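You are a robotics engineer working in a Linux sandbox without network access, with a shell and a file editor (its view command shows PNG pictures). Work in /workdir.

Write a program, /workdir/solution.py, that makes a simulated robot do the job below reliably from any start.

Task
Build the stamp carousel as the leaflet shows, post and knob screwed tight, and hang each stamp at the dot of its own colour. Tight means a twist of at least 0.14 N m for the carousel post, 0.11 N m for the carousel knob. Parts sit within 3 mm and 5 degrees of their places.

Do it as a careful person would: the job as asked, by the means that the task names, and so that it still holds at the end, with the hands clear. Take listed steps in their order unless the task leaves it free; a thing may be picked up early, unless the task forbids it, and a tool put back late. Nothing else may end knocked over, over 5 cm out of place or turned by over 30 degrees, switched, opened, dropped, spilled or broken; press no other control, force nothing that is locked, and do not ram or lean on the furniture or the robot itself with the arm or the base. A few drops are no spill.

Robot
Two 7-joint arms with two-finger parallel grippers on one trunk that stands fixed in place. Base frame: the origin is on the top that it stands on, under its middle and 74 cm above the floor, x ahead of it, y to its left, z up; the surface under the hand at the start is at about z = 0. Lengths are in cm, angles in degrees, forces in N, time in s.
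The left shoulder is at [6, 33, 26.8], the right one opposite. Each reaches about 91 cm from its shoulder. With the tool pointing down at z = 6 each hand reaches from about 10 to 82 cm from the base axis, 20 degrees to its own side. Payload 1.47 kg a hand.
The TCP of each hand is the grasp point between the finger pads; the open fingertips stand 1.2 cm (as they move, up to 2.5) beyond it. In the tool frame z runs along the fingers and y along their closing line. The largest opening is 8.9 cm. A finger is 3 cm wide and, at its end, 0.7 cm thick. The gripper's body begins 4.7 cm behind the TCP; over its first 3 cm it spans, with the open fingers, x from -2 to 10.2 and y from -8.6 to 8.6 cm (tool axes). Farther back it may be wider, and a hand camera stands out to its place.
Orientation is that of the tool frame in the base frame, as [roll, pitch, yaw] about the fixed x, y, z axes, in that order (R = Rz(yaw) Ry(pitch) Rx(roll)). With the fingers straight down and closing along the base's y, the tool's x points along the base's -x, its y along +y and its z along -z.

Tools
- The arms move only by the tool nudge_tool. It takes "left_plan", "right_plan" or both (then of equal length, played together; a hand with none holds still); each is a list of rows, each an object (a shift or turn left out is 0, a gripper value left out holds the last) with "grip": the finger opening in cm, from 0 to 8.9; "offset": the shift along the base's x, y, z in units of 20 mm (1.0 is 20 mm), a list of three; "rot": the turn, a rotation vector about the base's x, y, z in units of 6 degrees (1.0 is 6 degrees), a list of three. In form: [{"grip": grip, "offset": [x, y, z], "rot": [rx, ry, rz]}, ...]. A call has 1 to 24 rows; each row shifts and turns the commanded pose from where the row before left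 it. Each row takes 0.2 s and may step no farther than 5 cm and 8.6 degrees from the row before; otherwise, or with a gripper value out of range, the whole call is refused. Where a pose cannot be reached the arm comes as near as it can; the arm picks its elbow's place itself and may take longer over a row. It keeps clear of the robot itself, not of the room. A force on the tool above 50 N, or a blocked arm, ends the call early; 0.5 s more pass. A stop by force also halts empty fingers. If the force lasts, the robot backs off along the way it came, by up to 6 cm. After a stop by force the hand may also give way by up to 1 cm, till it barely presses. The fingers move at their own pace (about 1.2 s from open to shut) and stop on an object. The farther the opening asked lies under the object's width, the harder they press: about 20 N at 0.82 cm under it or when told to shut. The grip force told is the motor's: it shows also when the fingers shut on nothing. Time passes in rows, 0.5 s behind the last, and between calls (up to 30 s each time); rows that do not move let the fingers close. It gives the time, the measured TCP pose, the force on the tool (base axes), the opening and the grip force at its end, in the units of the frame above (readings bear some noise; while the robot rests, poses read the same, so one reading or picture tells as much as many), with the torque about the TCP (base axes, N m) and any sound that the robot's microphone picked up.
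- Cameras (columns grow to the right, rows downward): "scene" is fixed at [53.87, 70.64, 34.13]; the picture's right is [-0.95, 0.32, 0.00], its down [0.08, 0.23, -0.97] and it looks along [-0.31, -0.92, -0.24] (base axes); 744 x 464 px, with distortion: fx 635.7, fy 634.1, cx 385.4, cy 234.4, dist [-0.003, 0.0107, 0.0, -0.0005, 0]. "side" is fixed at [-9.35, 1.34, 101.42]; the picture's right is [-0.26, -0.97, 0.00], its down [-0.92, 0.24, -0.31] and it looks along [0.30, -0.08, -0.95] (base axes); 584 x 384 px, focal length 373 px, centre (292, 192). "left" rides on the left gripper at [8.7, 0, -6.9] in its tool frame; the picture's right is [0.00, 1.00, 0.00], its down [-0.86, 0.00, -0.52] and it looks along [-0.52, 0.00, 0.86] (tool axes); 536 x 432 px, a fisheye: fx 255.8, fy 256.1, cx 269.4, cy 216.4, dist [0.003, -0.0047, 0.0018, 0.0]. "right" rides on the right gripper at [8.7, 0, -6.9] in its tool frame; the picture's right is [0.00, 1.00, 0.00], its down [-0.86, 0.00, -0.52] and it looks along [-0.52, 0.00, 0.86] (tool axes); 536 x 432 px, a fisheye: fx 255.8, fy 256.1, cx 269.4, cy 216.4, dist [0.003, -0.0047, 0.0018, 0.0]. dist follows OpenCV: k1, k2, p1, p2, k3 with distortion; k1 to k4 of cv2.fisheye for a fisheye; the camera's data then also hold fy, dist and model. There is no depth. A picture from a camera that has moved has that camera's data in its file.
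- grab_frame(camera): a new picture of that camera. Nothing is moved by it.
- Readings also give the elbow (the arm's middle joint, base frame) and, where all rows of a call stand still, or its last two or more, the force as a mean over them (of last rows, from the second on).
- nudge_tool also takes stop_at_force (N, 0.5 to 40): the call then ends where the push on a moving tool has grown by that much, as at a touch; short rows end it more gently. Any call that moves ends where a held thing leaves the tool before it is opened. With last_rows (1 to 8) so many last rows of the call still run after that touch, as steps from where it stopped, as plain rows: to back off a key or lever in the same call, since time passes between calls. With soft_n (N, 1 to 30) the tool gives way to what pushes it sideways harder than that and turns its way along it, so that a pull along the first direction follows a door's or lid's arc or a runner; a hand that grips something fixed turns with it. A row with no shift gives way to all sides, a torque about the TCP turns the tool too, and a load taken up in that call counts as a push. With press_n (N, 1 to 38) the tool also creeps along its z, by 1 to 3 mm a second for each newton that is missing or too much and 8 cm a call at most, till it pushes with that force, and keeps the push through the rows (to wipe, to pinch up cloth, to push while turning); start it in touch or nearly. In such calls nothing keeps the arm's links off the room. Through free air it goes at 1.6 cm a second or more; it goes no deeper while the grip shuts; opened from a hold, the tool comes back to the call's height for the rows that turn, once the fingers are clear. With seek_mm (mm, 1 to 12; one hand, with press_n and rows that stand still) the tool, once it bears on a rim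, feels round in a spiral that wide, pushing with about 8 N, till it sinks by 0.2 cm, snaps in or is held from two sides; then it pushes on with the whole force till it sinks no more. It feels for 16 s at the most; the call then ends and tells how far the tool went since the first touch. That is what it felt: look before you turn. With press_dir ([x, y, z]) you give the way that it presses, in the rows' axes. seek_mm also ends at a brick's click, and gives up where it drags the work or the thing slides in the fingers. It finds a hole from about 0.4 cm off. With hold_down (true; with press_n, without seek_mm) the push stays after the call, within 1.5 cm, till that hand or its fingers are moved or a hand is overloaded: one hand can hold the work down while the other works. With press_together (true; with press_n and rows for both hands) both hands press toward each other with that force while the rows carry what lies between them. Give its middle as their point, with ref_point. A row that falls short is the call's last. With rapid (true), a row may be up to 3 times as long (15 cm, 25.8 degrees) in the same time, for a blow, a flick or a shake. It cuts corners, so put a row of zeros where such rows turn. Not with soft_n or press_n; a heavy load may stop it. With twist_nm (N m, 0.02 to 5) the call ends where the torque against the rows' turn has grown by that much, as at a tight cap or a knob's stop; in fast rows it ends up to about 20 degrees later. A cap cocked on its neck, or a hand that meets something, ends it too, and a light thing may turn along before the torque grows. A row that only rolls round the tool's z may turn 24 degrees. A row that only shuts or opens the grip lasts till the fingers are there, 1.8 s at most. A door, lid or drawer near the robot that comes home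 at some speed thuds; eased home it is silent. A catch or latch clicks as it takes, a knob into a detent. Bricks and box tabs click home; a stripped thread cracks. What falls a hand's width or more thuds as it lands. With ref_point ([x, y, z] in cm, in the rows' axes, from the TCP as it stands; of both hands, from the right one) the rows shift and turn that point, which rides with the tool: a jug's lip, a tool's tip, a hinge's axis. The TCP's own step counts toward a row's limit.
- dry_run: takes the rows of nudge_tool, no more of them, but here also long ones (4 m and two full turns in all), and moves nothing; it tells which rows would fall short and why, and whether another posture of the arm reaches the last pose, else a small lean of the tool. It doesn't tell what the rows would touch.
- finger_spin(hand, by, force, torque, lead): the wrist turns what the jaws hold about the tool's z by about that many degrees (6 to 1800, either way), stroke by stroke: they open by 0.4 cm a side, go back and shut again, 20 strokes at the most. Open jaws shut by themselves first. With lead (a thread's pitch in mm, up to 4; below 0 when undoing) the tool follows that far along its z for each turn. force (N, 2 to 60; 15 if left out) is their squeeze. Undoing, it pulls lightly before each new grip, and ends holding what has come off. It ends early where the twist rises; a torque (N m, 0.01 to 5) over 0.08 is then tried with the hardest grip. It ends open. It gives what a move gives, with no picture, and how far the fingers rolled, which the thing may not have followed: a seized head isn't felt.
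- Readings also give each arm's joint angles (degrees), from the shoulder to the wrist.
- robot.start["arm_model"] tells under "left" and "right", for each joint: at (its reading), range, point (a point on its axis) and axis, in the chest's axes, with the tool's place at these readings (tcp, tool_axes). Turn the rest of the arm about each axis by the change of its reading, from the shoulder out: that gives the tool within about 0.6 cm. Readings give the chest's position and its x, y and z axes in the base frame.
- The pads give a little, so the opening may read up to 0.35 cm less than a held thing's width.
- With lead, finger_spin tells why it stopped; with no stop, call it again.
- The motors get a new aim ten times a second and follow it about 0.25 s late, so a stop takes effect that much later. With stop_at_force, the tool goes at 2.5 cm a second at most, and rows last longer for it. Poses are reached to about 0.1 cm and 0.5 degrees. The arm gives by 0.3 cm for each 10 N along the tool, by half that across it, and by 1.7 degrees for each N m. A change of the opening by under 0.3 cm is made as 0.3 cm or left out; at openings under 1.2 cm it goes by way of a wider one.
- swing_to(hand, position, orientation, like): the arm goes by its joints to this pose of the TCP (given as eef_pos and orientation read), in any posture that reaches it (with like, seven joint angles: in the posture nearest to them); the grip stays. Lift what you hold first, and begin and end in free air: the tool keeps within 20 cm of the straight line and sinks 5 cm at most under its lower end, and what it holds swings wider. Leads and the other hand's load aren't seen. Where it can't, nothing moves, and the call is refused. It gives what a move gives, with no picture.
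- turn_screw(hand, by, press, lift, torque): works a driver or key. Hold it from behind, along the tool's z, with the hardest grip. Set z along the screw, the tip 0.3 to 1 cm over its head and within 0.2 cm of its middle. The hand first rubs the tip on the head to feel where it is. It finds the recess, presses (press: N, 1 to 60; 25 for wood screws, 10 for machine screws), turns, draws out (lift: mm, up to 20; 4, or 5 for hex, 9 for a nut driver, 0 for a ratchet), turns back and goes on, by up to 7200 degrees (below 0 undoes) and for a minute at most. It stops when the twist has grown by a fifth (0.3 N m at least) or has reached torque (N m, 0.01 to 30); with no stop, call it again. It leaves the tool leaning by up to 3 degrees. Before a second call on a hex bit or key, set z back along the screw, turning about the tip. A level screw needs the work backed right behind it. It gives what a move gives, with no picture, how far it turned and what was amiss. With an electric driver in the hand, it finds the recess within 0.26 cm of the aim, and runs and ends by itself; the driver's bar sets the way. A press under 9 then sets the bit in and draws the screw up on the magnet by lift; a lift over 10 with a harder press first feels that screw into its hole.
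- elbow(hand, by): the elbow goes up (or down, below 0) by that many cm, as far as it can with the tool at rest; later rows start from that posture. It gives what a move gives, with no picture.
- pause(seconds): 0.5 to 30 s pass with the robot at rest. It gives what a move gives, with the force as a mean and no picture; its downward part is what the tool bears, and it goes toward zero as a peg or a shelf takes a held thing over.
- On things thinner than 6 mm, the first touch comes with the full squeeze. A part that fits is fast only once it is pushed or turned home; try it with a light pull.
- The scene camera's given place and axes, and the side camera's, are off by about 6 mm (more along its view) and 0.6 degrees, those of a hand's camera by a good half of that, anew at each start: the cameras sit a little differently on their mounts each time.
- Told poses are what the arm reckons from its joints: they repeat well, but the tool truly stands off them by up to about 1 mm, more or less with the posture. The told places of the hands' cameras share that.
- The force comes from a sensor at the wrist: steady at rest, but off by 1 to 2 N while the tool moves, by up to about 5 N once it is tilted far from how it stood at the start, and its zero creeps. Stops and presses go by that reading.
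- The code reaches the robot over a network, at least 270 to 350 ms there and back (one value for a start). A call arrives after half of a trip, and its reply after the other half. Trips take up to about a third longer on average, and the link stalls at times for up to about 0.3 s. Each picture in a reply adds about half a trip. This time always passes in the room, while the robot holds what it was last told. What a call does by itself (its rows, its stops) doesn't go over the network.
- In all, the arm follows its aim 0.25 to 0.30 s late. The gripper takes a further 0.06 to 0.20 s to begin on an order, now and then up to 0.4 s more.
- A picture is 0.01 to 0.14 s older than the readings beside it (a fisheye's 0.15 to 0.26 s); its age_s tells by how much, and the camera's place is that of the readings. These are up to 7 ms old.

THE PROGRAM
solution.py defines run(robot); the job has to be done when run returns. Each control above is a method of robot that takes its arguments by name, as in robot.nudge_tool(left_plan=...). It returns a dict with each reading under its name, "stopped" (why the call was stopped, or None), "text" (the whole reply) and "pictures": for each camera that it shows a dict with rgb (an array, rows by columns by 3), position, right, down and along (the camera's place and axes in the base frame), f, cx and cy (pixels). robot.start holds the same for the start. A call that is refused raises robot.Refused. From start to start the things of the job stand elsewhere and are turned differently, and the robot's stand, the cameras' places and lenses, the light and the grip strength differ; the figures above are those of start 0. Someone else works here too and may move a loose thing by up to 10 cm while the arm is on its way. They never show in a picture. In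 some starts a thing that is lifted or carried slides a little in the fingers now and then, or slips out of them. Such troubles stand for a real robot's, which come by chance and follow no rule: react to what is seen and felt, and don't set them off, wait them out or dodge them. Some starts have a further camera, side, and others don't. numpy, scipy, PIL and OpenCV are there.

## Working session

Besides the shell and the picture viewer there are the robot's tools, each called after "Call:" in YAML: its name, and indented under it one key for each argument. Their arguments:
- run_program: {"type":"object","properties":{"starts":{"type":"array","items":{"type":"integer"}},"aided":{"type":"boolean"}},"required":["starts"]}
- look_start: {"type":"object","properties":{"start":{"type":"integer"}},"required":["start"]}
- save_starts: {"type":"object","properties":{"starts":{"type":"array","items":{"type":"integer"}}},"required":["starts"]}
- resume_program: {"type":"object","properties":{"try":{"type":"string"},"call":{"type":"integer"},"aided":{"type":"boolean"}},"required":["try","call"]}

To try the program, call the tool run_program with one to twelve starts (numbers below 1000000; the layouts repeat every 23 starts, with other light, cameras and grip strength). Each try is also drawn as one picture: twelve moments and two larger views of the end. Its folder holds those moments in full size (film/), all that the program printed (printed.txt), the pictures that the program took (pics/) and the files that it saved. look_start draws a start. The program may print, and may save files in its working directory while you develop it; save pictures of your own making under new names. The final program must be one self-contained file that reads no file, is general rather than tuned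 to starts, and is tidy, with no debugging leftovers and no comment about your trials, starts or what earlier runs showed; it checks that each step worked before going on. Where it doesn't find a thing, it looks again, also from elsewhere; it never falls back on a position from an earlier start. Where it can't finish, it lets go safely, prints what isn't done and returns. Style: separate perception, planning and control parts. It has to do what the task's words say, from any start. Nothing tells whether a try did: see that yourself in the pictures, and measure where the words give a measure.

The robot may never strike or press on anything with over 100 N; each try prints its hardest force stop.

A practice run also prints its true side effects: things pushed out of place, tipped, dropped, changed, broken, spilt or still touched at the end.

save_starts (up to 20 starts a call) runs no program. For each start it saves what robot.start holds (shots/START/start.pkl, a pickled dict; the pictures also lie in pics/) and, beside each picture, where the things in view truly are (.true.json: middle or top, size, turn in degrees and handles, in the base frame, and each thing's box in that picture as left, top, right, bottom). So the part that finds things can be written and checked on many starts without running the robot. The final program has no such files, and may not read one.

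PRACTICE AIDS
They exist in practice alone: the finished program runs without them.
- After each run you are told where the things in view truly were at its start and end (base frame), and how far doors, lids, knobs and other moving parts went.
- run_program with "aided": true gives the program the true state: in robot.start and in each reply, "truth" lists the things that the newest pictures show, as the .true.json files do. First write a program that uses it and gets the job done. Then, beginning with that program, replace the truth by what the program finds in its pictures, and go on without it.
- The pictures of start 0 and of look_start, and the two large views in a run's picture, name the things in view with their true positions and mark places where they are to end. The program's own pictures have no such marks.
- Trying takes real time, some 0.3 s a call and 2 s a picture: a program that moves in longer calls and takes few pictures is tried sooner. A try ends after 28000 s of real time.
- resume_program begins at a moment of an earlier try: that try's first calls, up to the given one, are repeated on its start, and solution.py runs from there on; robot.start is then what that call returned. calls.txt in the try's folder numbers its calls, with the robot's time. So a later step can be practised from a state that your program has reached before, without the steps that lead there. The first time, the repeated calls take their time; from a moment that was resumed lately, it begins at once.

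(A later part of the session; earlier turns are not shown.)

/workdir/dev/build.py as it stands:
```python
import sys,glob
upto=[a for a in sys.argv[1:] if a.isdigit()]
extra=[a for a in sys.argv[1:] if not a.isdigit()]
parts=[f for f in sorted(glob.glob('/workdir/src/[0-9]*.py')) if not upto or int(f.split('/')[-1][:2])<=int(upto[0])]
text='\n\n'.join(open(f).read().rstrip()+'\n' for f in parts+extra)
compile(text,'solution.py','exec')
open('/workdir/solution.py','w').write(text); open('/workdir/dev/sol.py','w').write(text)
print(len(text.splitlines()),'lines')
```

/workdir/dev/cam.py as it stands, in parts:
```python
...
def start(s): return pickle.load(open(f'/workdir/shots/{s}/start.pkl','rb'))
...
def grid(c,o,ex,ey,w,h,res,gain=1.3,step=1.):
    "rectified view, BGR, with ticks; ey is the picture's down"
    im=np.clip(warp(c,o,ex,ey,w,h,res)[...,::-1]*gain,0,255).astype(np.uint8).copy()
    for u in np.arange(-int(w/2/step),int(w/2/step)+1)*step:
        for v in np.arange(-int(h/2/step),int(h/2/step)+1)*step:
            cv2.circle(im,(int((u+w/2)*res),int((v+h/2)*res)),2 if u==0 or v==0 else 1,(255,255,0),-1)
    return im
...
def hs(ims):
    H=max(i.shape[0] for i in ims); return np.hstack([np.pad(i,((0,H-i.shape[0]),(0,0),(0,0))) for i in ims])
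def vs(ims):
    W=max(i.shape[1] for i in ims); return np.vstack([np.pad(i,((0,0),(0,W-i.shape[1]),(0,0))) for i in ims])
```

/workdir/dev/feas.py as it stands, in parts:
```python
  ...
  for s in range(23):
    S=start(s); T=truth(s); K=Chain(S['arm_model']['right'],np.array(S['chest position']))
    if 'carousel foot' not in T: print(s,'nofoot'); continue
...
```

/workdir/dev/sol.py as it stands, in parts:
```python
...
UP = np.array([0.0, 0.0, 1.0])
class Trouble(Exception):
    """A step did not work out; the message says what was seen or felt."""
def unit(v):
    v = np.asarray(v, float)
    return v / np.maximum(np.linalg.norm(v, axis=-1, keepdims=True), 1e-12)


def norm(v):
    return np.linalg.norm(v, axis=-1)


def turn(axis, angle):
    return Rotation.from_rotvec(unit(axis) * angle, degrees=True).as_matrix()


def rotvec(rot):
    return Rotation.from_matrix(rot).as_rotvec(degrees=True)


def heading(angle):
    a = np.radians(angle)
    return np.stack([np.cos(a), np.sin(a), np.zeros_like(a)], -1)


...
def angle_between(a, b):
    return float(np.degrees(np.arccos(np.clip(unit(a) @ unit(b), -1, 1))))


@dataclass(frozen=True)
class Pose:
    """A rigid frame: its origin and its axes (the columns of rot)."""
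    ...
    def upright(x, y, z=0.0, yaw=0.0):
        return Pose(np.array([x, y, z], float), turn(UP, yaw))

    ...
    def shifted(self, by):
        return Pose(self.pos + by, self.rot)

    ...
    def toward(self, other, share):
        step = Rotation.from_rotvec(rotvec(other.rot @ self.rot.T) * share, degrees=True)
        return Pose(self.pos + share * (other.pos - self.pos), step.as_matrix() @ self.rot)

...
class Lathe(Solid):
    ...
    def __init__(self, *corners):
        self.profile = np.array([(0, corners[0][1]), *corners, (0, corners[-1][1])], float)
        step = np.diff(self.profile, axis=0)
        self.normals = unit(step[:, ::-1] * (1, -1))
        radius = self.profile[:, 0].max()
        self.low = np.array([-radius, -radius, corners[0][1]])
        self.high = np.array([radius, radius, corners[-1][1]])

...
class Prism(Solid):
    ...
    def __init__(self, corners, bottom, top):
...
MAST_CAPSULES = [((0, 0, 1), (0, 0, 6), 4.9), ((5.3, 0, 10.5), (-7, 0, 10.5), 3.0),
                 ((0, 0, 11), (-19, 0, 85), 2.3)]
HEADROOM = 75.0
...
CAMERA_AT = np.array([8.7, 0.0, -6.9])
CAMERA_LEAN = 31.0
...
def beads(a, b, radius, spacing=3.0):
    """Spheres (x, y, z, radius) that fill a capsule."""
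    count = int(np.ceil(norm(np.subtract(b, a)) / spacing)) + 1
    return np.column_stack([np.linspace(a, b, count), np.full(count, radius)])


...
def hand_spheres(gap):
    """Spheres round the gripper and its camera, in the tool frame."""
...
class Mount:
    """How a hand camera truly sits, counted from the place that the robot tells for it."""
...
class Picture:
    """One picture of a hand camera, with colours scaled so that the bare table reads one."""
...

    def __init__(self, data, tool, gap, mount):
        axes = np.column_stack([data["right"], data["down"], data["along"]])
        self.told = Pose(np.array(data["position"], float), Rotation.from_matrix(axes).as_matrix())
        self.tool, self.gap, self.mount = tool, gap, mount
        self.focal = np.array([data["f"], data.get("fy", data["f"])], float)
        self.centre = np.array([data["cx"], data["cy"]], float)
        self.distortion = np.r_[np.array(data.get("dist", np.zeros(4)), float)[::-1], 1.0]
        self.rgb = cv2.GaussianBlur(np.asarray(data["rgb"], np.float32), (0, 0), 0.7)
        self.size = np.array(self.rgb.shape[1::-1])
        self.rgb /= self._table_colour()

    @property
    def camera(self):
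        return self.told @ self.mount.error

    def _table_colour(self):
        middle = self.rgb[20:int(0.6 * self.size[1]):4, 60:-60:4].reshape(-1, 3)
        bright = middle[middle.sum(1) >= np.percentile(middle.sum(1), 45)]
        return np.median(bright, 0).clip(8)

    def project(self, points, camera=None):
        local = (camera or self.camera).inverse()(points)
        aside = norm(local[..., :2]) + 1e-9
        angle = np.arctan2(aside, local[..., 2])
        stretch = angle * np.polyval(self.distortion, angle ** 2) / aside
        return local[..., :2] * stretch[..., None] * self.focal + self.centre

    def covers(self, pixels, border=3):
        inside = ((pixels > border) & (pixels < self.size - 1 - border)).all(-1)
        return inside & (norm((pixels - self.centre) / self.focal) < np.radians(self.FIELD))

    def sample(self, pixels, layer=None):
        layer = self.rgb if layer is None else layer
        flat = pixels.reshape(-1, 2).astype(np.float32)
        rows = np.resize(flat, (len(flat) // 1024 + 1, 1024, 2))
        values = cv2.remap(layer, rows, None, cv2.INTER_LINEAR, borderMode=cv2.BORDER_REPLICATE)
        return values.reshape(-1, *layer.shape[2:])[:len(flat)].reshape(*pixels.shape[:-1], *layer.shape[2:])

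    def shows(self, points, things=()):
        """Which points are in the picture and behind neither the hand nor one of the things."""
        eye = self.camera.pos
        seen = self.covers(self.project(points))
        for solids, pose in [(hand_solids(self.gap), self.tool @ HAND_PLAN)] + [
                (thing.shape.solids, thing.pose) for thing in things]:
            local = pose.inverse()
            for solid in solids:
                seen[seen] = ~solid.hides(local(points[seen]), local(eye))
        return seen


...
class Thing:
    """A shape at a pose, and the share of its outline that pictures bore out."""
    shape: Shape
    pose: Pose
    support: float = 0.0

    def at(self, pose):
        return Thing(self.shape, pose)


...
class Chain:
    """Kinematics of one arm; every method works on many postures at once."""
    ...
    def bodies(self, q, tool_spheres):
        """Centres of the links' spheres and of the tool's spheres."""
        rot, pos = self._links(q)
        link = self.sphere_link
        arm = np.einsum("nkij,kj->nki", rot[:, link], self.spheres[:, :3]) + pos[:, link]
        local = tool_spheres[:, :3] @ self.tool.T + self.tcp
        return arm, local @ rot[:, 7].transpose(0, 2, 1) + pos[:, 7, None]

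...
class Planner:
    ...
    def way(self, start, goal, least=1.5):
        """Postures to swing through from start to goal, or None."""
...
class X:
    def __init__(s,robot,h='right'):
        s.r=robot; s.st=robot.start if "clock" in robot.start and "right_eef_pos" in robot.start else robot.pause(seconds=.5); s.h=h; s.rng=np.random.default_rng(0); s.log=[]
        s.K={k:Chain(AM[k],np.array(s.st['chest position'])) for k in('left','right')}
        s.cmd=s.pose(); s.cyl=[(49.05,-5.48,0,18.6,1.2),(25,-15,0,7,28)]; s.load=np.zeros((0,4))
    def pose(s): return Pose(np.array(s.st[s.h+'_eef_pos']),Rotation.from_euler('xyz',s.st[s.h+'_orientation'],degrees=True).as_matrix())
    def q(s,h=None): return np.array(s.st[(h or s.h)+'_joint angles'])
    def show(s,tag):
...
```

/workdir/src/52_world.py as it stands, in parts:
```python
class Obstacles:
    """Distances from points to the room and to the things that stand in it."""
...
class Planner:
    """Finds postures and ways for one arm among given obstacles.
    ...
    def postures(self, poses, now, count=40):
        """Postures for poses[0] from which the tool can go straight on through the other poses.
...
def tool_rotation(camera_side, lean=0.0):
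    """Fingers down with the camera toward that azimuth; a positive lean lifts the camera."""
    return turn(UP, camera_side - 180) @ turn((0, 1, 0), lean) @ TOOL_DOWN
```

View /workdir/v/a.png

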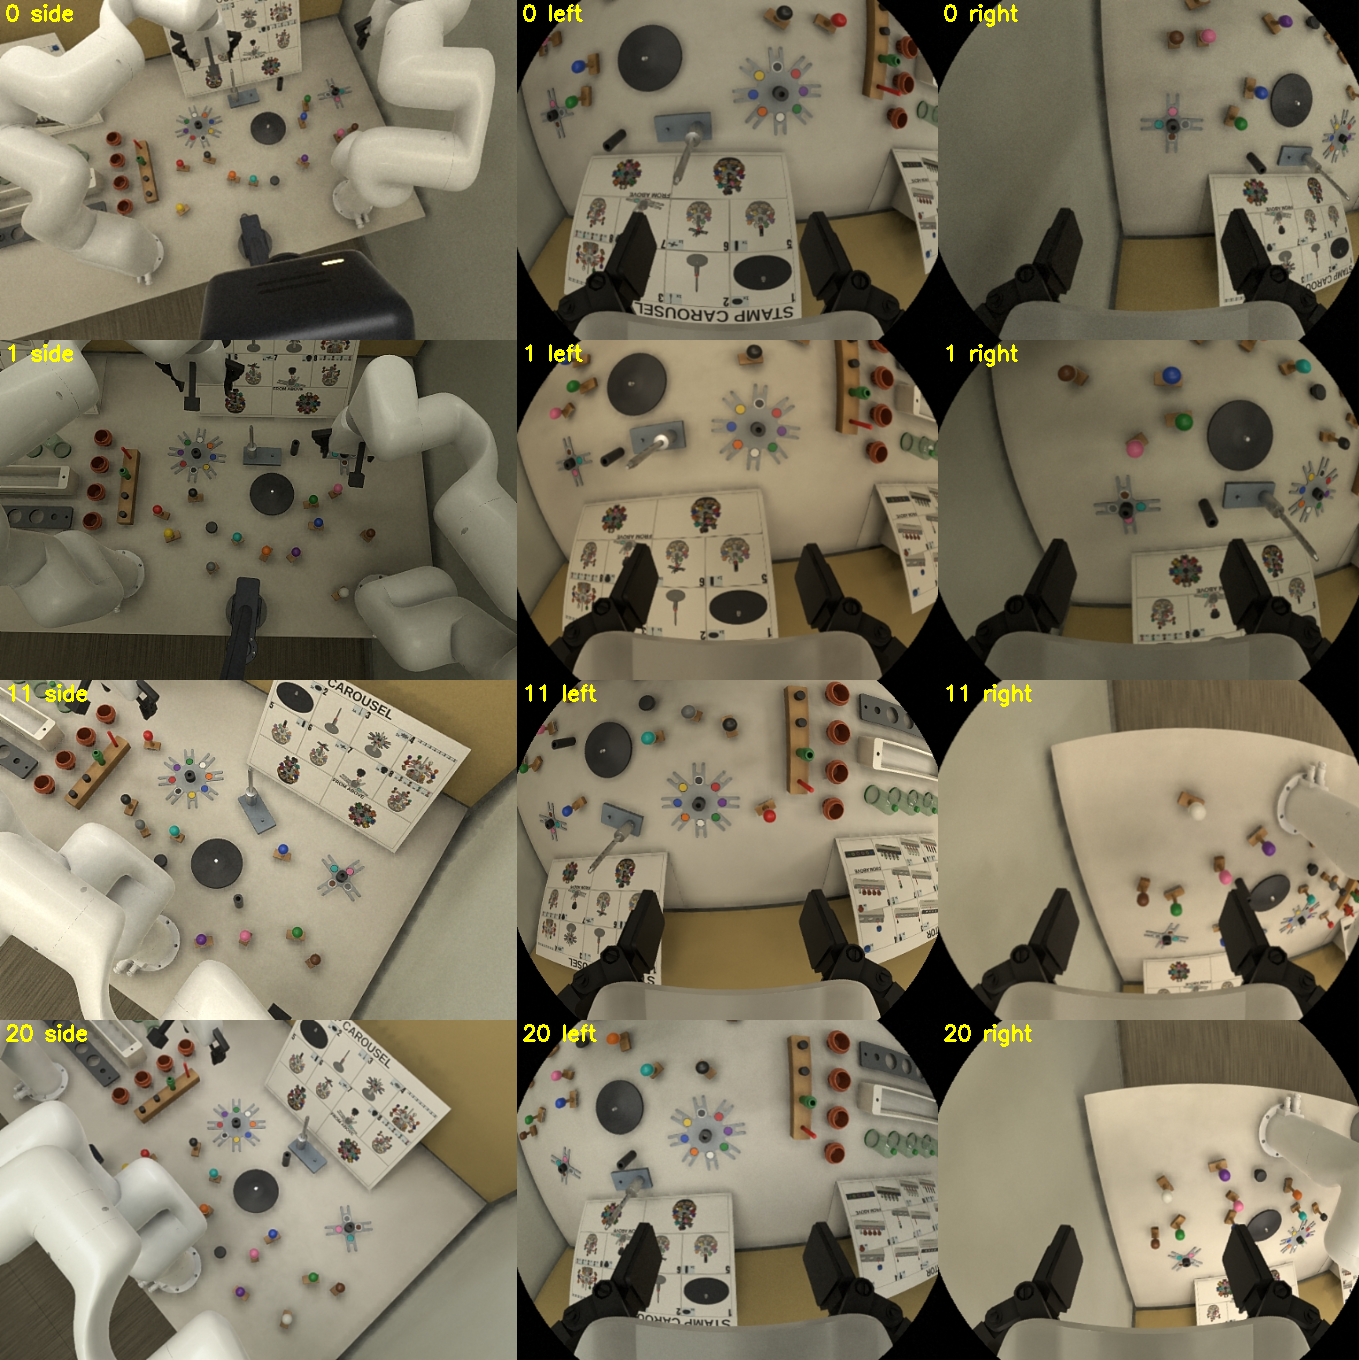

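```bash
cd /workdir && python3 - <<'EOF'
import re
p='src/20_camera.py'; s=open(p).read()
s=s.replace('''    def __init__(self, data, tool, gap, mount):
        axes''','''    def __init__(self, data, tool, gap, mount, body):
        axes''')
s=s.replace('''        self.rgb /= self._table_colour()
''','''        self.depth = self._robot_depth(body)
        self.rgb /= self._table_colour()
''')
s=s.replace('''    def _table_colour(self):
        middle = self.rgb[20:int(0.6 * self.size[1]):4, 60:-60:4].reshape(-1, 3)
        bright = middle[middle.sum(1) >= np.percentile(middle.sum(1), 45)]
        return np.median(bright, 0).clip(8)
''','''    def _robot_depth(self, body):
        """For each pixel, how far one sees before the robot's body is in the way."""
        depth = np.full(self.size[::-1], 1e3, np.float32)
        eye, ring = self.camera.pos, heading(np.arange(0, 360, 30))
        for *centre, radius in body[np.argsort(-norm(body[:, :3] - eye))]:
            ray = centre - eye
            if norm(ray) > radius + 1 and angle_between(ray, self.camera.axis) < 100:
                facing = Rotation.align_vectors([ray], [UP])[0].as_matrix()
                rim = centre + ring @ facing.T * radius / np.sqrt(1 - (radius / norm(ray)) ** 2)
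                cv2.fillPoly(depth, [np.round(self.project(rim)).astype(np.int32)], float(norm(ray) - radius / 2))
        return depth

    def _table_colour(self):
        """The commonest light colour where the picture may show the table."""
        spots = grid(np.arange(0, 52, 1.0), np.arange(-90, 40, 1.0)).reshape(-1, 3)
        spots = spots[np.argsort(norm(spots - self.camera.pos))]
        colours = self.sample(self.project(spots[self.shows(spots)][:2500]))
        if len(colours) < 50:
            colours = self.rgb[::8, ::8].reshape(-1, 3)
        light = colours.sum(1)
        return np.median(colours[light >= np.percentile(light, 40)], 0).clip(8)
''')
s=s.replace('''        """Which points are in the picture and behind neither the hand nor one of the things."""
        eye = self.camera.pos
        seen = self.covers(self.project(points))
''','''        """Which points are in the picture and behind neither the robot nor one of the things."""
        eye, pixels = self.camera.pos, self.project(points)
        seen = self.covers(pixels)
        column, row = pixels[seen].astype(int).T
        seen[seen] = norm(points[seen] - eye) < self.depth[row, column]
''')
open(p,'w').write(s)
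p='src/00_head.py'; s=open(p).read()
s=s.replace('''@dataclass(frozen=True)
class Pose:''','''def grid(xs, ys):
    """Points on the table, indexed by x and then by y."""
    return np.stack(np.meshgrid(xs, ys, [0.0], indexing="ij"), -1)[:, :, 0]


@dataclass(frozen=True)
class Pose:''')
open(p,'w').write(s)
EOF
cat > src/22_room.py <<'EOF'
@dataclass(frozen=True)
class Line:
    """A straight line on the table: a point on it, and the azimuth of its free side."""
    point: np.ndarray
    facing: float

    def distance(self, points):
        return (points - self.point) @ heading(self.facing)


@dataclass(frozen=True)
class Room:
    """The wall on the right and the leaflet, which leans back from its lower edge to the rear wall."""
    walls: tuple
    leaflet: Line = Line(np.array([47.0, 0.0, 0.0]), 180.0)
    SLOPE = np.radians(62.0)
    DEPTH = 15.0

    @staticmethod
    def around(body):
        """The tightest room that the robot could stand in as it does."""
        walls = []
        for facing in (80.0, 100.0):
            reach = (body[:, :3] @ heading(facing) - body[:, 3]).min() - 2.5
            walls.append(Line(reach * heading(facing), facing))
        return Room(tuple(walls))

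    def distance(self, points):
        ahead, z = self.leaflet.distance(points), points[..., 2]
        return np.minimum.reduce([ahead * np.sin(self.SLOPE) + z * np.cos(self.SLOPE), ahead + self.DEPTH,
                                  HEADROOM - z, *(wall.distance(points) for wall in self.walls)])


def long_edge(pictures, origin, facing, length, depth):
    """The nearest long straight edge on the table beyond origin, or None.

    It is sought up to depth away, about square to the azimuth facing, over the given length.
    """
    cell, frame = 0.25, Pose.upright(*origin[:2], yaw=facing + 180)
    sideways = np.arange(-length / 2, length / 2, 0.75)
    points = frame(grid(np.arange(-6, depth + 6, cell), sideways))
    total, count = np.zeros(points.shape[:2]), np.zeros(points.shape[:2])
    for picture in pictures:
        pixels = picture.project(points)
        step = 1.5 * unit(picture.project(points + 0.1 * heading(facing)) - pixels)
        near, far = picture.sample(pixels + step), picture.sample(pixels - step)
        contrast = norm(near - far) / (norm(near + far) / 2 + 0.4)
        seen = picture.shows(points.reshape(-1, 3)).reshape(points.shape[:2])
        total += seen * ndimage.maximum_filter1d(seen * contrast ** 2 / (contrast ** 2 + 0.06 ** 2), 3, 0)
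        count += seen
    offsets, angles = np.arange(0, depth, cell), np.arange(-12, 12.1, 0.5)
    rows = np.round((6 + offsets[:, None, None] + np.tan(np.radians(angles))[:, None] * sideways) / cell)
    cells = rows.astype(int).clip(0, len(points) - 1), np.arange(len(sideways))
    score = total[cells].sum(-1) / count[cells].sum(-1).clip(0.4 * len(sideways))
    score -= ndimage.minimum_filter1d(score, int(5 / cell), 0)
    best = score.max(1)
    peaks = (best == ndimage.maximum_filter1d(best, int(4 / cell))) & (best > max(0.3, 0.6 * best.max()))
    if not peaks.any():
        return None
    first = peaks.argmax()
    return Line(frame((offsets[first], 0, 0)), facing - angles[score[first].argmax()])


def find_wall(pictures):
    return long_edge(pictures, np.array([25.0, -38.0, 0.0]), 90.0, 54.0, 60.0)


def find_leaflet(pictures, wall):
    return long_edge(pictures, np.array([44.0, wall.point[1] + 36.0, 0.0]), 180.0, 36.0, 20.0)
EOF
python3 dev/build.py && cat > dev/t_wall.py <<'EOF'
import sys; sys.path.insert(0,'/workdir/dev')
from cam import start,truth,hs,vs
from sol import *
import time
def tool_of(st,h): return Pose(np.array(st[h+'_eef_pos']),Rotation.from_euler('xyz',st[h+'_orientation'],degrees=True).as_matrix())
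def body(S):
    out=[beads(*c,2.0) for c in MAST_CAPSULES]
    for h in('left','right'):
        K=Chain(S['arm_model'][h],np.array(S['chest position'])); a,t=K.bodies(S[h+'_joint angles'],hand_spheres(8.9)); out.append(np.c_[a[0],K.spheres[:,3]][K.sphere_link<6])
    return np.vstack(out)
ims=[]
for s in range(23):
    S=start(s); t=time.time(); P=[Picture(S['pictures'][h],tool_of(S,h),8.9,Mount(),body(S)) for h in('right','left')]; t1=time.time()
    w=find_wall(P[:1]); w2=find_wall(P); l=find_leaflet(P,w2) if w2 else None
    print(s,w and (w.point[1].round(1),w.facing),w2 and (w2.point[1].round(1),w2.facing),l and (l.point[0].round(1),l.facing),'%.2f %.2f'%(t1-t,time.time()-t1))
    row=[]
    for p in P:
        im=np.clip(p.rgb[...,::-1]*150,0,255).astype(np.uint8)
        for L,c in((w,(0,0,255)),(l,(255,0,0))):
            if L:
                for q in p.project(L.point+np.linspace(-25,25,30)[:,None]*heading(L.facing+90)): cv2.circle(im,tuple(q.astype(int)),2,c,-1)
        cv2.putText(im,str(s),(5,30),0,1,(0,255,255),2); row.append(cv2.resize(im,None,fx=.5,fy=.5,interpolation=cv2.INTER_AREA))
    ims.append(hs(row))
cv2.imwrite('v/a.png',vs([hs(ims[i:i+4]) for i in range(0,23,4)]))
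EOF
python3 dev/t_wall.py
```

```text
828 lines
0 (np.float64(-52.0), np.float64(91.5)) (np.float64(-52.5), np.float64(89.5)) (np.float64(48.2), np.float64(192.0)) 0.06 0.10
1 (np.float64(-45.5), np.float64(94.5)) (np.float64(-45.5), np.float64(94.0)) (np.float64(45.0), np.float64(182.5)) 0.04 0.07
2 (np.float64(-47.2), np.float64(90.0)) (np.float64(-47.5), np.float64(90.0)) (np.float64(51.8), np.float64(181.0)) 0.04 0.09
3 (np.float64(-65.0), np.float64(90.0)) (np.float64(-67.0), np.float64(89.0)) (np.float64(52.8), np.float64(180.5)) 0.04 0.08
4 (np.float64(-65.8), np.float64(97.0)) (np.float64(-65.8), np.float64(97.0)) (np.float64(45.2), np.float64(179.0)) 0.04 0.08
5 (np.float64(-51.0), np.float64(90.5)) (np.float64(-51.0), np.float64(90.5)) (np.float64(51.0), np.float64(189.5)) 0.04 0.08
6 (np.float64(-46.8), np.float64(96.5)) (np.float64(-48.5), np.float64(96.0)) (np.float64(52.8), np.float64(187.0)) 0.03 0.08
7 (np.float64(-66.0), np.float64(86.0)) (np.float64(-66.0), np.float64(86.0)) (np.float64(51.8), np.float64(173.0)) 0.04 0.08
8 (np.float64(-54.5), np.float64(93.0)) (np.float64(-54.5), np.float64(93.5)) (np.float64(45.0), np.float64(186.0)) 0.03 0.08
9 (np.float64(-52.8), np.float64(92.5)) (np.float64(-52.8), np.float64(92.5)) (np.float64(46.2), np.float64(174.0)) 0.03 0.08
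10 (np.float64(-46.8), np.float64(95.5)) (np.float64(-46.8), np.float64(95.0)) (np.float64(44.5), np.float64(181.5)) 0.03 0.08
11 (np.float64(-76.0), np.float64(94.0)) (np.float64(-76.0), np.float64(94.5)) (np.float64(54.5), np.float64(183.5)) 0.04 0.10
12 (np.float64(-58.0), np.float64(84.5)) (np.float64(-57.8), np.float64(84.5)) (np.float64(51.0), np.float64(175.0)) 0.04 0.09
13 (np.float64(-57.2), np.float64(90.0)) (np.float64(-57.2), np.float64(90.0)) (np.float64(51.2), np.float64(180.0)) 0.03 0.08
14 (np.float64(-72.5), np.float64(96.5)) (np.float64(-72.5), np.float64(96.5)) (np.float64(44.5), np.float64(187.5)) 0.04 0.10
15 (np.float64(-89.5), np.float64(90.0)) (np.float64(-89.5), np.float64(90.0)) (np.float64(48.0), np.float64(180.5)) 0.04 0.09
16 (np.float64(-67.5), np.float64(86.0)) (np.float64(-67.2), np.float64(87.0)) (np.float64(50.0), np.float64(185.5)) 0.04 0.08
17 (np.float64(-59.8), np.float64(96.0)) (np.float64(-59.8), np.float64(96.5)) (np.float64(45.0), np.float64(168.0)) 0.04 0.09
18 (np.float64(-44.5), np.float64(94.0)) (np.float64(-44.5), np.float64(94.5)) (np.float64(46.8), np.float64(169.5)) 0.04 0.08
19 (np.float64(-66.8), np.float64(97.5)) (np.float64(-66.5), np.float64(97.5)) None 0.04 0.10
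20 (np.float64(-72.5), np.float64(95.5)) (np.float64(-72.5), np.float64(95.5)) (np.float64(48.8), np.float64(186.5)) 0.04 0.09
21 (np.float64(-84.8), np.float64(97.0)) (np.float64(-84.8), np.float64(97.0)) (np.float64(47.0), np.float64(177.0)) 0.04 0.09
22 (np.float64(-49.5), np.float64(92.0)) (np.float64(-49.5), np.float64(92.5)) (np.float64(52.2), np.float64(184.5)) 0.03 0.08
```

View /workdir/v/a.png

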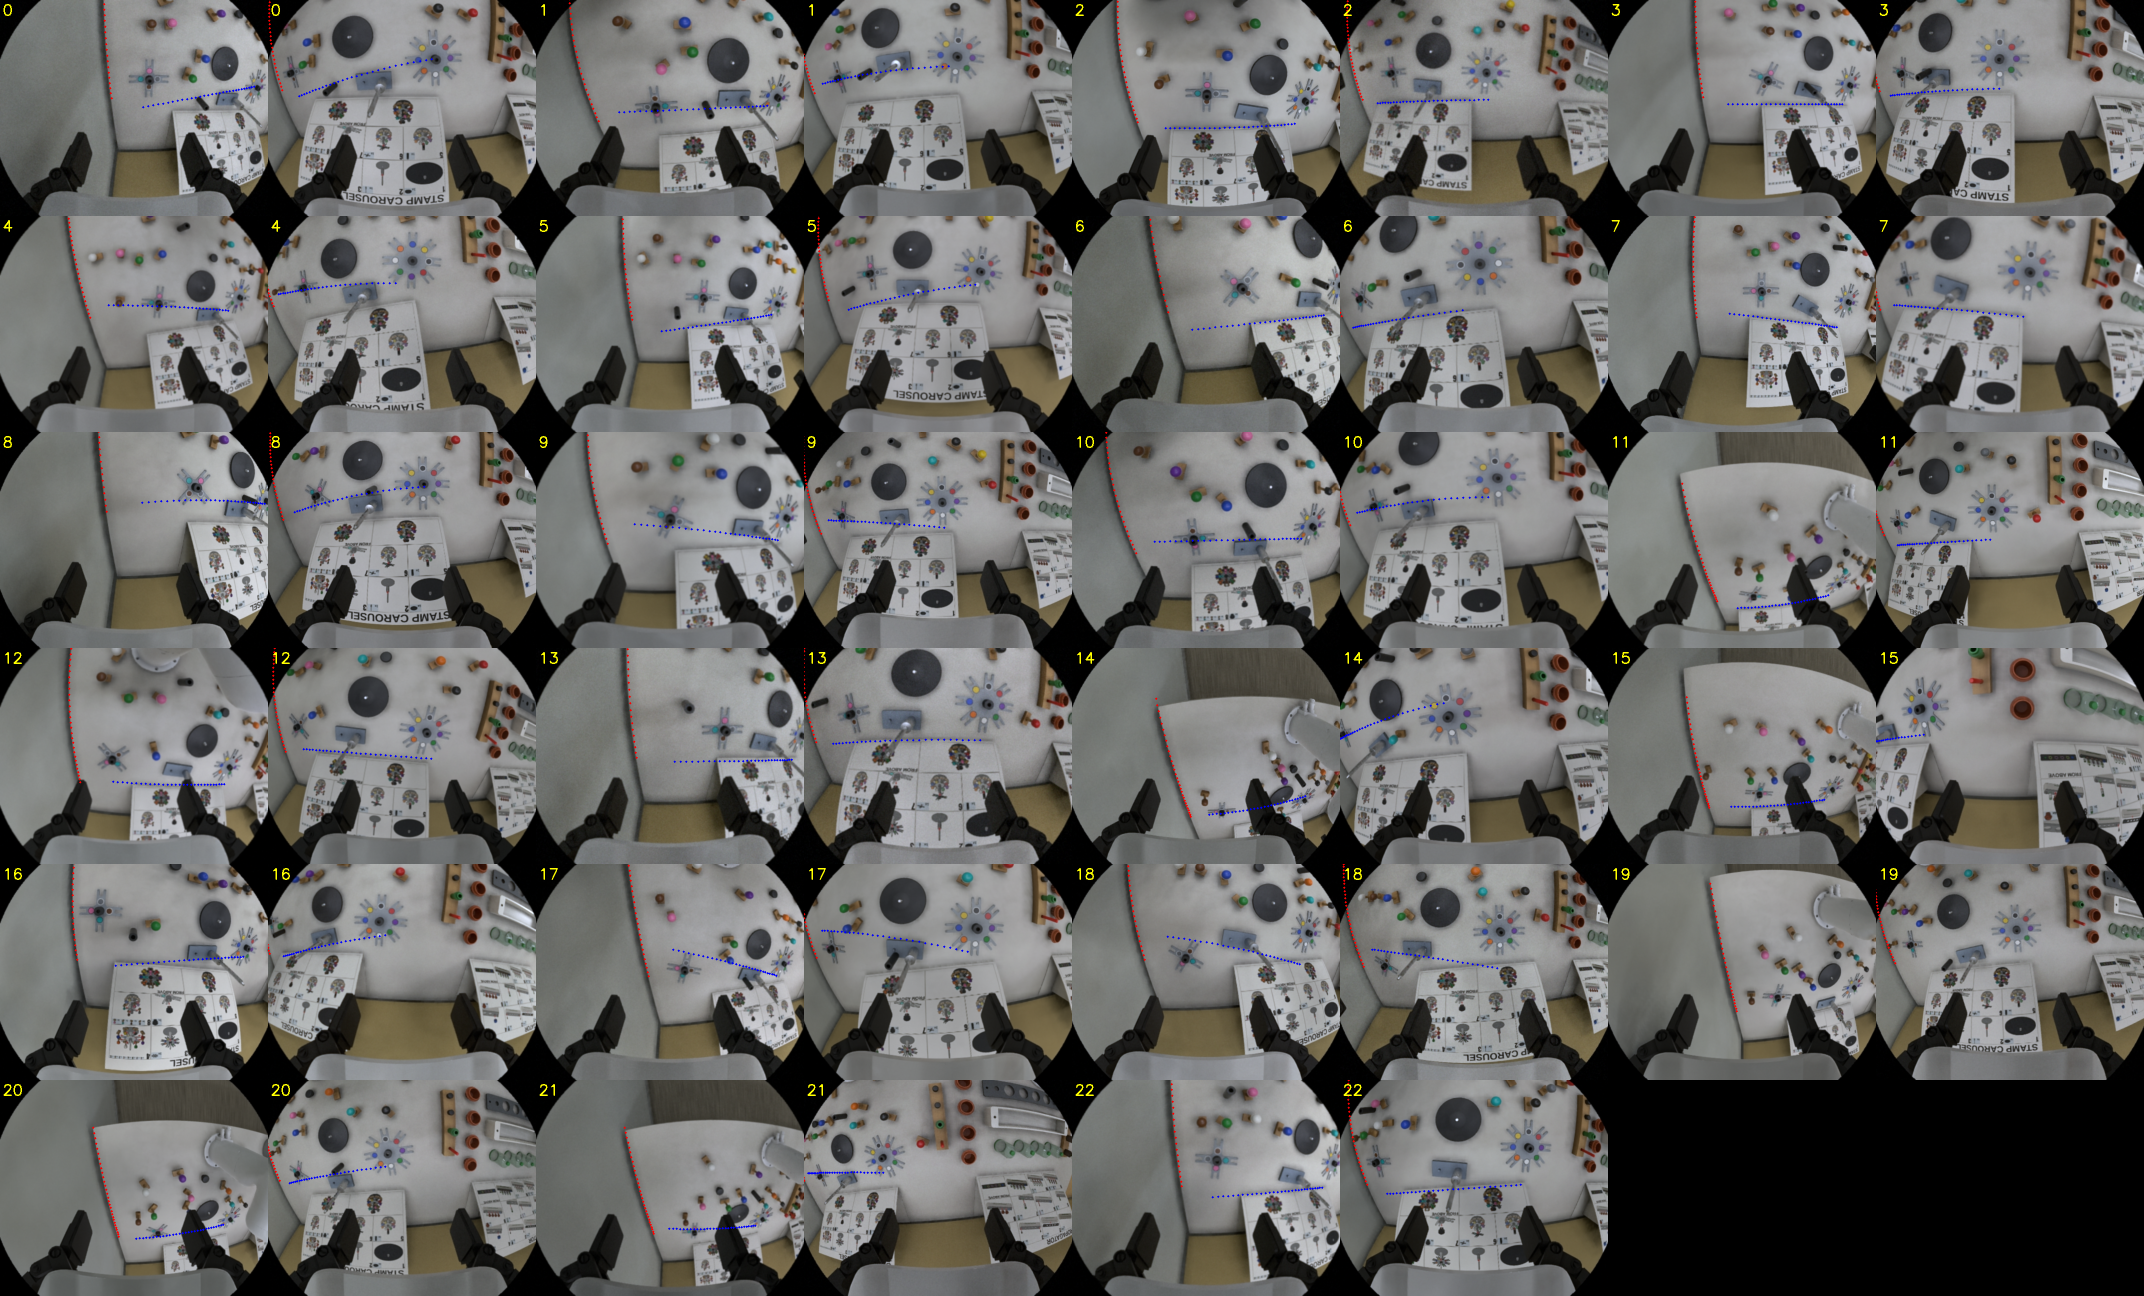

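```bash
cd /workdir && cat > src/60_arm.py <<'EOF'
# =============================================================================
# Control
# =============================================================================

class Dropped(Trouble):
    """The held part left the fingers."""


class Arm:
    """One arm: its latest readings, the pose that it was last told, and its plain moves."""
    ROW_SHIFT, ROW_TURN, MOST_ROWS = 2.0, 6.0, 24

    def __init__(self, robot, side):
        self.robot, self.side, self.reading = robot, side, robot.start
        self.chain = Chain(robot.start["arm_model"][side], np.array(robot.start["chest position"], float))
        self.aim = self.pose
        self.held_width = None

    def _read(self, name):
        return np.array(self.reading[f"{self.side}_{name}"], float)

    @property
    def pose(self):
        angles = Rotation.from_euler("xyz", self._read("orientation"), degrees=True)
        return Pose(self._read("eef_pos"), angles.as_matrix())

    @property
    def joints(self):
        return self._read("joint angles")

    @property
    def gap(self):
        return round(float(self._read("finger_gap")), 1)

    @property
    def force(self):
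        return self._read("contact_force")

    @property
    def moment(self):
        return self._read("moment")

    def spheres(self, hand=True):
        tool = hand_spheres(self.gap)
        links, centres = self.chain.bodies(self.joints, tool)
        links = np.column_stack([links[0], self.chain.spheres[:, 3]])
        if not hand:
            return links[self.chain.sphere_link < 6]
        return np.vstack([links, np.column_stack([centres[0], tool[:, 3]])])

    def _call(self, control, **arguments):
        """Run one control and return why it stopped, or an empty string."""
        self.reading = getattr(self.robot, control)(**arguments)
        stopped = self.reading["stopped"] or ""
        if self.held_width and (self.gap < self.held_width - 0.6 or "left the tool" in stopped):
            self.held_width, self.aim = None, self.pose
            raise Dropped("the part slipped out of the fingers")
        return stopped

    def _rows(self, rows, **options):
        return self._call("nudge_tool", **{f"{self.side}_plan": rows}, **options)

    def swing(self, posture, splits=3):
        """Go to the posture by the joints; a swing that is refused is cut in two."""
        start, goal = self.joints, self.chain.pose(posture)
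        angles = Rotation.from_matrix(goal.rot).as_euler("xyz", degrees=True)
        try:
            stopped = self._call("swing_to", hand=self.side, position=goal.pos.tolist(),
                                 orientation=angles.tolist(), like=posture.tolist())
        except self.robot.Refused as refusal:
            if not splits:
                raise Trouble(f"a swing was refused: {refusal}")
            self.swing((start + posture) / 2, splits - 1)
            return self.swing(posture, splits - 1)
        self.aim = self.pose if stopped else goal
        if "left the tool" in stopped:
            self.swing(posture, splits)
        elif stopped:
            raise Trouble(f"a swing ended early: {stopped}")

    def move(self, goal, step=1.5, touch=None):
        """Go straight to the goal. With touch, stop at that force and tell whether it was felt."""
        start = self.aim
        shift, rotation = goal.pos - start.pos, rotvec(goal.rot @ start.rot.T)
        count = int(max(1, np.ceil(norm(shift) / step), np.ceil(norm(rotation) / self.ROW_TURN)))
        if count > self.MOST_ROWS:
            return self.move(start.toward(goal, 0.5), step, touch) or self.move(goal, step, touch)
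        row = {"offset": (shift / count / self.ROW_SHIFT).tolist(), "rot": (rotation / count / self.ROW_TURN).tolist()}
        stopped = self._rows([row] * count, **({"stop_at_force": touch} if touch else {}))
        self.aim = self.pose if stopped else goal
        if "left the tool" in stopped:
            return self.move(goal, step, touch)
        if "as was asked" in stopped:
            self.aim = start.toward(goal, np.clip((self.pose.pos - start.pos) @ shift / (shift @ shift + 1e-9), 0, 1))
        elif stopped:
            raise Trouble(f"a move ended early: {stopped}")
        return bool(stopped)

    def settle(self, goal, tolerance=0.035):
        """Take out what is left between the tool's pose and the goal."""
        for _ in range(3):
            if norm(goal.pos - self.pose.pos) > tolerance:
                self.move(self.aim.shifted(goal.pos - self.pose.pos))

    def open(self, gap):
        self.held_width = None
        if abs(gap - self.gap) > 0.25:
            self._rows([{"grip": gap}])

    def shut(self):
        """Shut the fingers and return the width of what they hold."""
        self._rows([{"grip": 0.0}])
        return self.gap

    def rest(self, seconds=0.5):
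        self._call("pause", seconds=seconds)
EOF
python3 - <<'EOF'
p='/workdir/src/52_world.py'; s=open(p).read()
s+='''

def view_pose(point, distance, side, lean):
    """The tool pose whose camera has the point in the middle of its picture."""
    rot = tool_rotation(side, lean)
    return Pose(point - rot @ (CAMERA_AT + distance * turn((0, -1, 0), CAMERA_LEAN) @ UP), rot)
'''
open(p,'w').write(s)
EOF
cat > dev/rec.py <<'EOF'
import pickle, time, traceback
class Recorder:
    def __init__(s, robot):
        s._r=robot; s.start=robot.start; s.Refused=robot.Refused; s.calls=[]; s.notes=[]
    def __getattr__(s,name):
        f=getattr(s._r,name)
        def call(**kw):
            try: r=f(**kw)
            except s.Refused as e:
                s.calls.append((name,kw,{'refused':str(e)})); print('   [%d] REFUSED %s %s'%(len(s.calls),name,e)); raise
            c={k:v for k,v in r.items() if k not in('pictures','text')}; c['pictures']={k:{a:b for a,b in v.items() if a!='rgb'} for k,v in r.get('pictures',{}).items()}
            s.calls.append((name,kw,c))
            if r.get('stopped') and 'as was asked' not in r['stopped'] or r.get('heard'): print('   [%d] %s stopped: %s heard: %s'%(len(s.calls),name,r.get('stopped'),r.get('heard')))
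            return r
        return call
    def save(s): pickle.dump(dict(start=s.start,calls=s.calls,notes=s.notes),open('log.pkl','wb'))
_run=run
def run(robot):
    global REC
    REC=r=Recorder(robot); t=time.process_time()
    try: _run(r)
    finally: r.save(); print('cpu %.0f s, calls %d'%(time.process_time()-t,len(r.calls)))
EOF
cat > dev/e.py <<'EOF'
SURVEY = [(28, 40, 90), (40, 40, 180), (36, 62, 180), (28, 60, -90), (16, 62, 0), (16, 40, 0), (18, 18, 20), (28, 18, 90), (40, 18, 160)]
def run(robot):
    rng=np.random.default_rng(0); right,left=Arm(robot,'right'),Arm(robot,'left'); mount=Mount()
    mast=np.vstack([beads(*c,2.0) for c in MAST_CAPSULES])
    body=lambda: np.vstack([mast,left.spheres(),right.spheres(False)])
    pics=[Picture(robot.start['pictures']['right'],right.pose,right.gap,mount,body())]
    wall=find_wall(pics); room=Room((wall,)); print('wall',wall)
    blanket=[(30,-20,0,19,90)]
    def goto(arm,other,poses):
        P=Planner(arm.chain,Obstacles(room,[],other.spheres()),hand_spheres(arm.gap),rng)
        T=Planner(arm.chain,Obstacles(room,blanket,other.spheres()),hand_spheres(arm.gap),rng)
        C=sorted([(c+k,i,q.tolist()) for i,(k,p) in enumerate(poses) for c,q in P.postures([p],arm.joints,20)[:2]])
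        for c,i,q in C[:6]:
            w=T.way(arm.joints,np.array(q))
            if w:
                for x in w: arm.swing(x)
                print(arm.side,'pose',i,'cost %.1f'%c,'legs',len(w),np.round(q),(arm.pose.pos-arm.aim.pos).round(2)); return True
        print('NO WAY',len(C))
    goto(left,right,[(0,Pose(np.array([30,50,36.]),tool_rotation(s))) for s in (180,225,135)])
    for n,(x,dy,side) in enumerate(SURVEY):
        p=np.array([x,wall.point[1]+dy,0.])
        if goto(right,left,[(abs(d)/30,view_pose(p,38,side+d,5)) for d in (0,-30,30,-60,60)]):
            pics.append(Picture(robot.grab_frame(camera='right')['pictures']['right'],right.pose,right.gap,mount,body()))
            if n<2: wall=find_wall(pics); room=Room((wall,)); print('wall',wall)
            if n<5:
                g=right.aim; e=[]
                right._rows([{}]); e.append(right.pose.pos-g.pos)
                for k in range(3): right.move(right.aim.shifted(g.pos-right.pose.pos)); e.append(right.pose.pos-g.pos)
                print('   settle',np.round(e,2).tolist())
EOF
python3 dev/build.py dev/e.py dev/rec.py
```

```text
1007 lines
```

Call:
run_program:
  starts: [18,15]

```text
start 18: the program ran to its end; ended at 58 s after 40 calls; force stops 0; side effects: none; picture: runs/018_start18/film.png
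truly, at the start (base frame, cm): carousel foot middle [30.3, -2.1, 1.4], turned -86.0 degrees; spacer tube middle [16.3, 8.9, 3.1], turned 79.0 degrees; large fork disc middle [37.7, 15.8, 1.1], turned -86.0 degrees; black knob stamp middle [25.1, 20.7, 3.4], turned -64.0 degrees; yellow knob stamp middle [6.2, 14.6, 3.4], turned -47.0 degrees; blue knob stamp middle [24.7, -16.6, 3.4], turned 8.0 degrees; orange knob stamp middle [21.0, 8.2, 3.4], turned 127.0 degrees; white knob stamp middle [21.5, -27.9, 3.4], turned -7.0 degrees; green knob stamp middle [31.1, -12.2, 3.4], turned 44.0 degrees; purple knob stamp middle [12.3, -9.2, 3.4], turned 142.0 degrees; red knob stamp middle [31.5, 27.4, 3.4], turned 174.0 degrees; small fork disc middle [49.0, -27.8, 1.1], turned 57.0 degrees; pink knob stamp middle [4.8, -13.7, 3.1], turned -60.0 degrees; teal knob stamp middle [26.3, 10.0, 3.1], turned 138.0 degrees; brown knob stamp middle [22.8, -22.8, 3.1], turned -116.0 degrees; grey knob stamp middle [9.7, 5.8, 3.1], turned -113.0 degrees
truly, at the end (base frame, cm): carousel foot middle [30.3, -2.1, 1.4], turned -86.0 degrees; spacer tube middle [16.3, 8.9, 3.1], turned 79.0 degrees; large fork disc middle [37.7, 15.8, 1.1], turned -86.0 degrees; black knob stamp middle [25.1, 20.7, 3.4], turned -64.0 degrees; yellow knob stamp middle [6.2, 14.6, 3.4], turned -47.0 degrees; blue knob stamp middle [24.7, -16.6, 3.4], turned 8.0 degrees; orange knob stamp middle [21.0, 8.2, 3.4], turned 127.0 degrees; white knob stamp middle [21.5, -27.9, 3.4], turned -7.0 degrees; green knob stamp middle [31.1, -12.2, 3.4], turned 44.0 degrees; purple knob stamp middle [12.3, -9.2, 3.4], turned 142.0 degrees; red knob stamp middle [31.5, 27.4, 3.4], turned 174.0 degrees; small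 fork disc middle [49.0, -27.8, 1.1], turned 57.0 degrees; pink knob stamp middle [4.8, -13.7, 3.1], turned -60.0 degrees; teal knob stamp middle [26.3, 10.0, 3.1], turned 138.0 degrees; brown knob stamp middle [22.8, -22.8, 3.1], turned -116.0 degrees; grey knob stamp middle [9.7, 5.8, 3.1], turned -113.0 degrees
wall Line(point=array([ 25. , -44.5,   0. ]), facing=np.float64(94.0))
left pose 1 cost 0.3 legs 1 [  18.  -46.  -32.  125.  -23.   95. -143.] [-0.09  0.14 -0.01]
right pose 0 cost 0.3 legs 1 [ 14. -16.  40. 124.  14.  65. -42.] [ 0.02  0.06 -0.01]
wall Line(point=array([ 25. , -44.5,   0. ]), facing=np.float64(94.0))
   settle [[0.02, 0.02, -0.0], [0.02, 0.02, -0.0], [-0.07, -0.07, -0.01], [-0.04, 0.06, -0.02]]
right pose 0 cost 1.0 legs 1 [  12.  -18.   30.  126.   13.   74. -143.] [-0.03 -0.06 -0.01]
wall Line(point=array([ 25. , -44.5,   0. ]), facing=np.float64(94.5))
   settle [[-0.03, -0.04, -0.0], [0.0, 0.08, -0.03], [-0.02, -0.03, -0.01], [-0.02, -0.03, -0.01]]
right pose 0 cost 0.4 legs 1 [  36.   19.   35.   90.   -6.   76. -109.] [-0.03  0.11 -0.  ]
   settle [[-0.04, -0.03, -0.0], [-0.04, -0.03, -0.0], [0.08, 0.08, -0.01], [0.0, -0.01, -0.0]]
right pose 0 cost 0.8 legs 1 [-29. -12.  85. 110.  10.  75. 143.] [ 0.01  0.02 -0.02]
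   settle [[0.01, 0.02, -0.02], [0.01, 0.02, -0.02], [0.01, 0.0, 0.06], [-0.03, -0.09, -0.05]]
right pose 0 cost 0.3 legs 1 [-54. -21. 116.  98.  15.  71.  60.] [0.02 0.06 0.02]
   settle [[0.03, 0.03, 0.02], [-0.0, -0.05, 0.02], [-0.02, -0.03, 0.02], [-0.02, 0.1, -0.09]]
right pose 0 cost 0.6 legs 2 [ -5. -49.  48. 137.  32.  78.  27.] [-0.    0.03 -0.07]
right pose 1 cost 1.7 legs 1 [ -5. -63.  13. 156.  11.  82.  11.] [ 0.01 -0.03  0.02]
right pose 0 cost 0.2 legs 1 [ -3. -51.  24. 147.  24.  80. -81.] [ 0.02 -0.   -0.05]
right pose 0 cost 1.1 legs 1 [ -17.  -42.   26.  142.   19.   82. -161.] [-0.02  0.01 -0.03]
cpu 1 s, calls 40

start 15: the program ran to its end; ended at 70 s after 39 calls; force stops 0; side effects: none; picture: runs/018_start15/film.png
truly, at the start (base frame, cm): carousel foot middle [29.5, -51.0, 1.4], turned -93.0 degrees; spacer tube middle [39.7, -47.1, 3.1], turned 118.0 degrees; large fork disc middle [40.4, -26.7, 1.1], turned -92.0 degrees; black knob stamp middle [22.1, -29.4, 3.4], turned -54.0 degrees; yellow knob stamp middle [16.9, -16.1, 3.4], turned 126.0 degrees; blue knob stamp middle [27.5, -61.9, 3.4], turned 41.0 degrees; orange knob stamp middle [8.1, -46.7, 3.4], turned 57.0 degrees; white knob stamp middle [9.4, -76.6, 3.4], turned 112.0 degrees; green knob stamp middle [27.5, -70.2, 3.4], turned 45.0 degrees; purple knob stamp middle [12.6, -55.7, 3.4], turned 57.0 degrees; red knob stamp middle [25.3, -18.3, 3.4], turned -97.0 degrees; small fork disc middle [39.7, -65.7, 1.1], turned 173.0 degrees; pink knob stamp middle [10.3, -67.4, 3.1], turned -116.0 degrees; teal knob stamp middle [19.1, -50.2, 3.1], turned -37.0 degrees; brown knob stamp middle [26.3, -85.5, 3.1], turned 8.0 degrees; grey knob stamp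 middle [15.7, -25.1, 3.1], turned -23.0 degrees
truly, at the end (base frame, cm): carousel foot middle [29.5, -51.0, 1.4], turned -93.0 degrees; spacer tube middle [39.7, -47.1, 3.1], turned 118.0 degrees; large fork disc middle [40.4, -26.7, 1.1], turned -92.0 degrees; black knob stamp middle [22.1, -29.4, 3.4], turned -54.0 degrees; yellow knob stamp middle [16.9, -16.1, 3.4], turned 126.0 degrees; blue knob stamp middle [27.5, -61.9, 3.4], turned 41.0 degrees; orange knob stamp middle [8.1, -46.7, 3.4], turned 57.0 degrees; white knob stamp middle [9.4, -76.6, 3.4], turned 112.0 degrees; green knob stamp middle [27.5, -70.2, 3.4], turned 45.0 degrees; purple knob stamp middle [12.6, -55.7, 3.4], turned 57.0 degrees; red knob stamp middle [25.3, -18.3, 3.4], turned -97.0 degrees; small fork disc middle [39.7, -65.7, 1.1], turned 173.0 degrees; pink knob stamp middle [10.3, -67.4, 3.1], turned -116.0 degrees; teal knob stamp middle [19.1, -50.2, 3.1], turned -37.0 degrees; brown knob stamp middle [26.3, -85.5, 3.1], turned 8.0 degrees; grey knob stamp middle [15.7, -25.1, 3.1], turned -23.0 degrees
wall Line(point=array([ 25. , -89.5,   0. ]), facing=np.float64(90.0))
left pose 1 cost 0.5 legs 1 [  14.  -44.  -31.  125.  -21.   94. -146.] [ 0.1  -0.02  0.03]
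right pose 0 cost 0.6 legs 1 [ -55.  -53.   21.  148.   20.   86. -134.] [-0.02  0.05 -0.02]
wall Line(point=array([ 25. , -87.5,   0. ]), facing=np.float64(90.5))
   settle [[-0.02, 0.03, -0.01], [0.06, -0.04, 0.01], [-0.03, 0.01, -0.0], [-0.02, 0.01, 0.01]]
right pose 0 cost 0.6 legs 1 [-63. -38.  28. 139.  14.  79. 136.] [ 0.01 -0.04  0.01]
wall Line(point=array([ 25. , -91.5,   0. ]), facing=np.float64(91.0))
   settle [[0.0, -0.03, -0.0], [0.0, -0.03, -0.0], [0.0, -0.03, -0.0], [0.0, 0.12, -0.0]]
right pose 0 cost 1.0 legs 1 [  45.  -56.  -24.  148.  -17.   89. -148.] [-0.03 -0.03 -0.  ]
   settle [[-0.03, -0.03, 0.01], [0.04, 0.05, 0.03], [-0.04, -0.04, -0.11], [0.06, 0.06, 0.01]]
right pose 0 cost 0.5 legs 1 [  5. -54. -13. 151. -15.  82.  90.] [-0.01  0.    0.01]
   settle [[0.0, 0.01, 0.01], [0.0, 0.01, 0.01], [0.0, 0.01, 0.01], [0.0, 0.01, 0.01]]
right pose 0 cost 1.0 legs 1 [ 10. -68.   1. 158.  -0.  85.  11.] [-0.04  0.01  0.01]
   settle [[-0.02, 0.0, 0.02], [-0.02, 0.0, 0.02], [-0.02, 0.0, 0.02], [0.04, 0.03, -0.08]]
right pose 0 cost 0.3 legs 1 [-13. -53. -25. 149. -18.  77. -26.] [-0.02 -0.06  0.03]
right pose 0 cost 0.3 legs 1 [-13. -15. -47. 122.  -7.  68. -76.] [-0.01 -0.04 -0.01]
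right pose 0 cost 0.1 legs 1 [ -16.  -17.  -37.  124.   -7.   74. -139.] [0.   0.08 0.01]
right pose 0 cost 0.6 legs 1 [-19.  -1. -35. 111.  -3.  74. 147.] [-0.03 -0.01 -0.01]
cpu 1 s, calls 39
```

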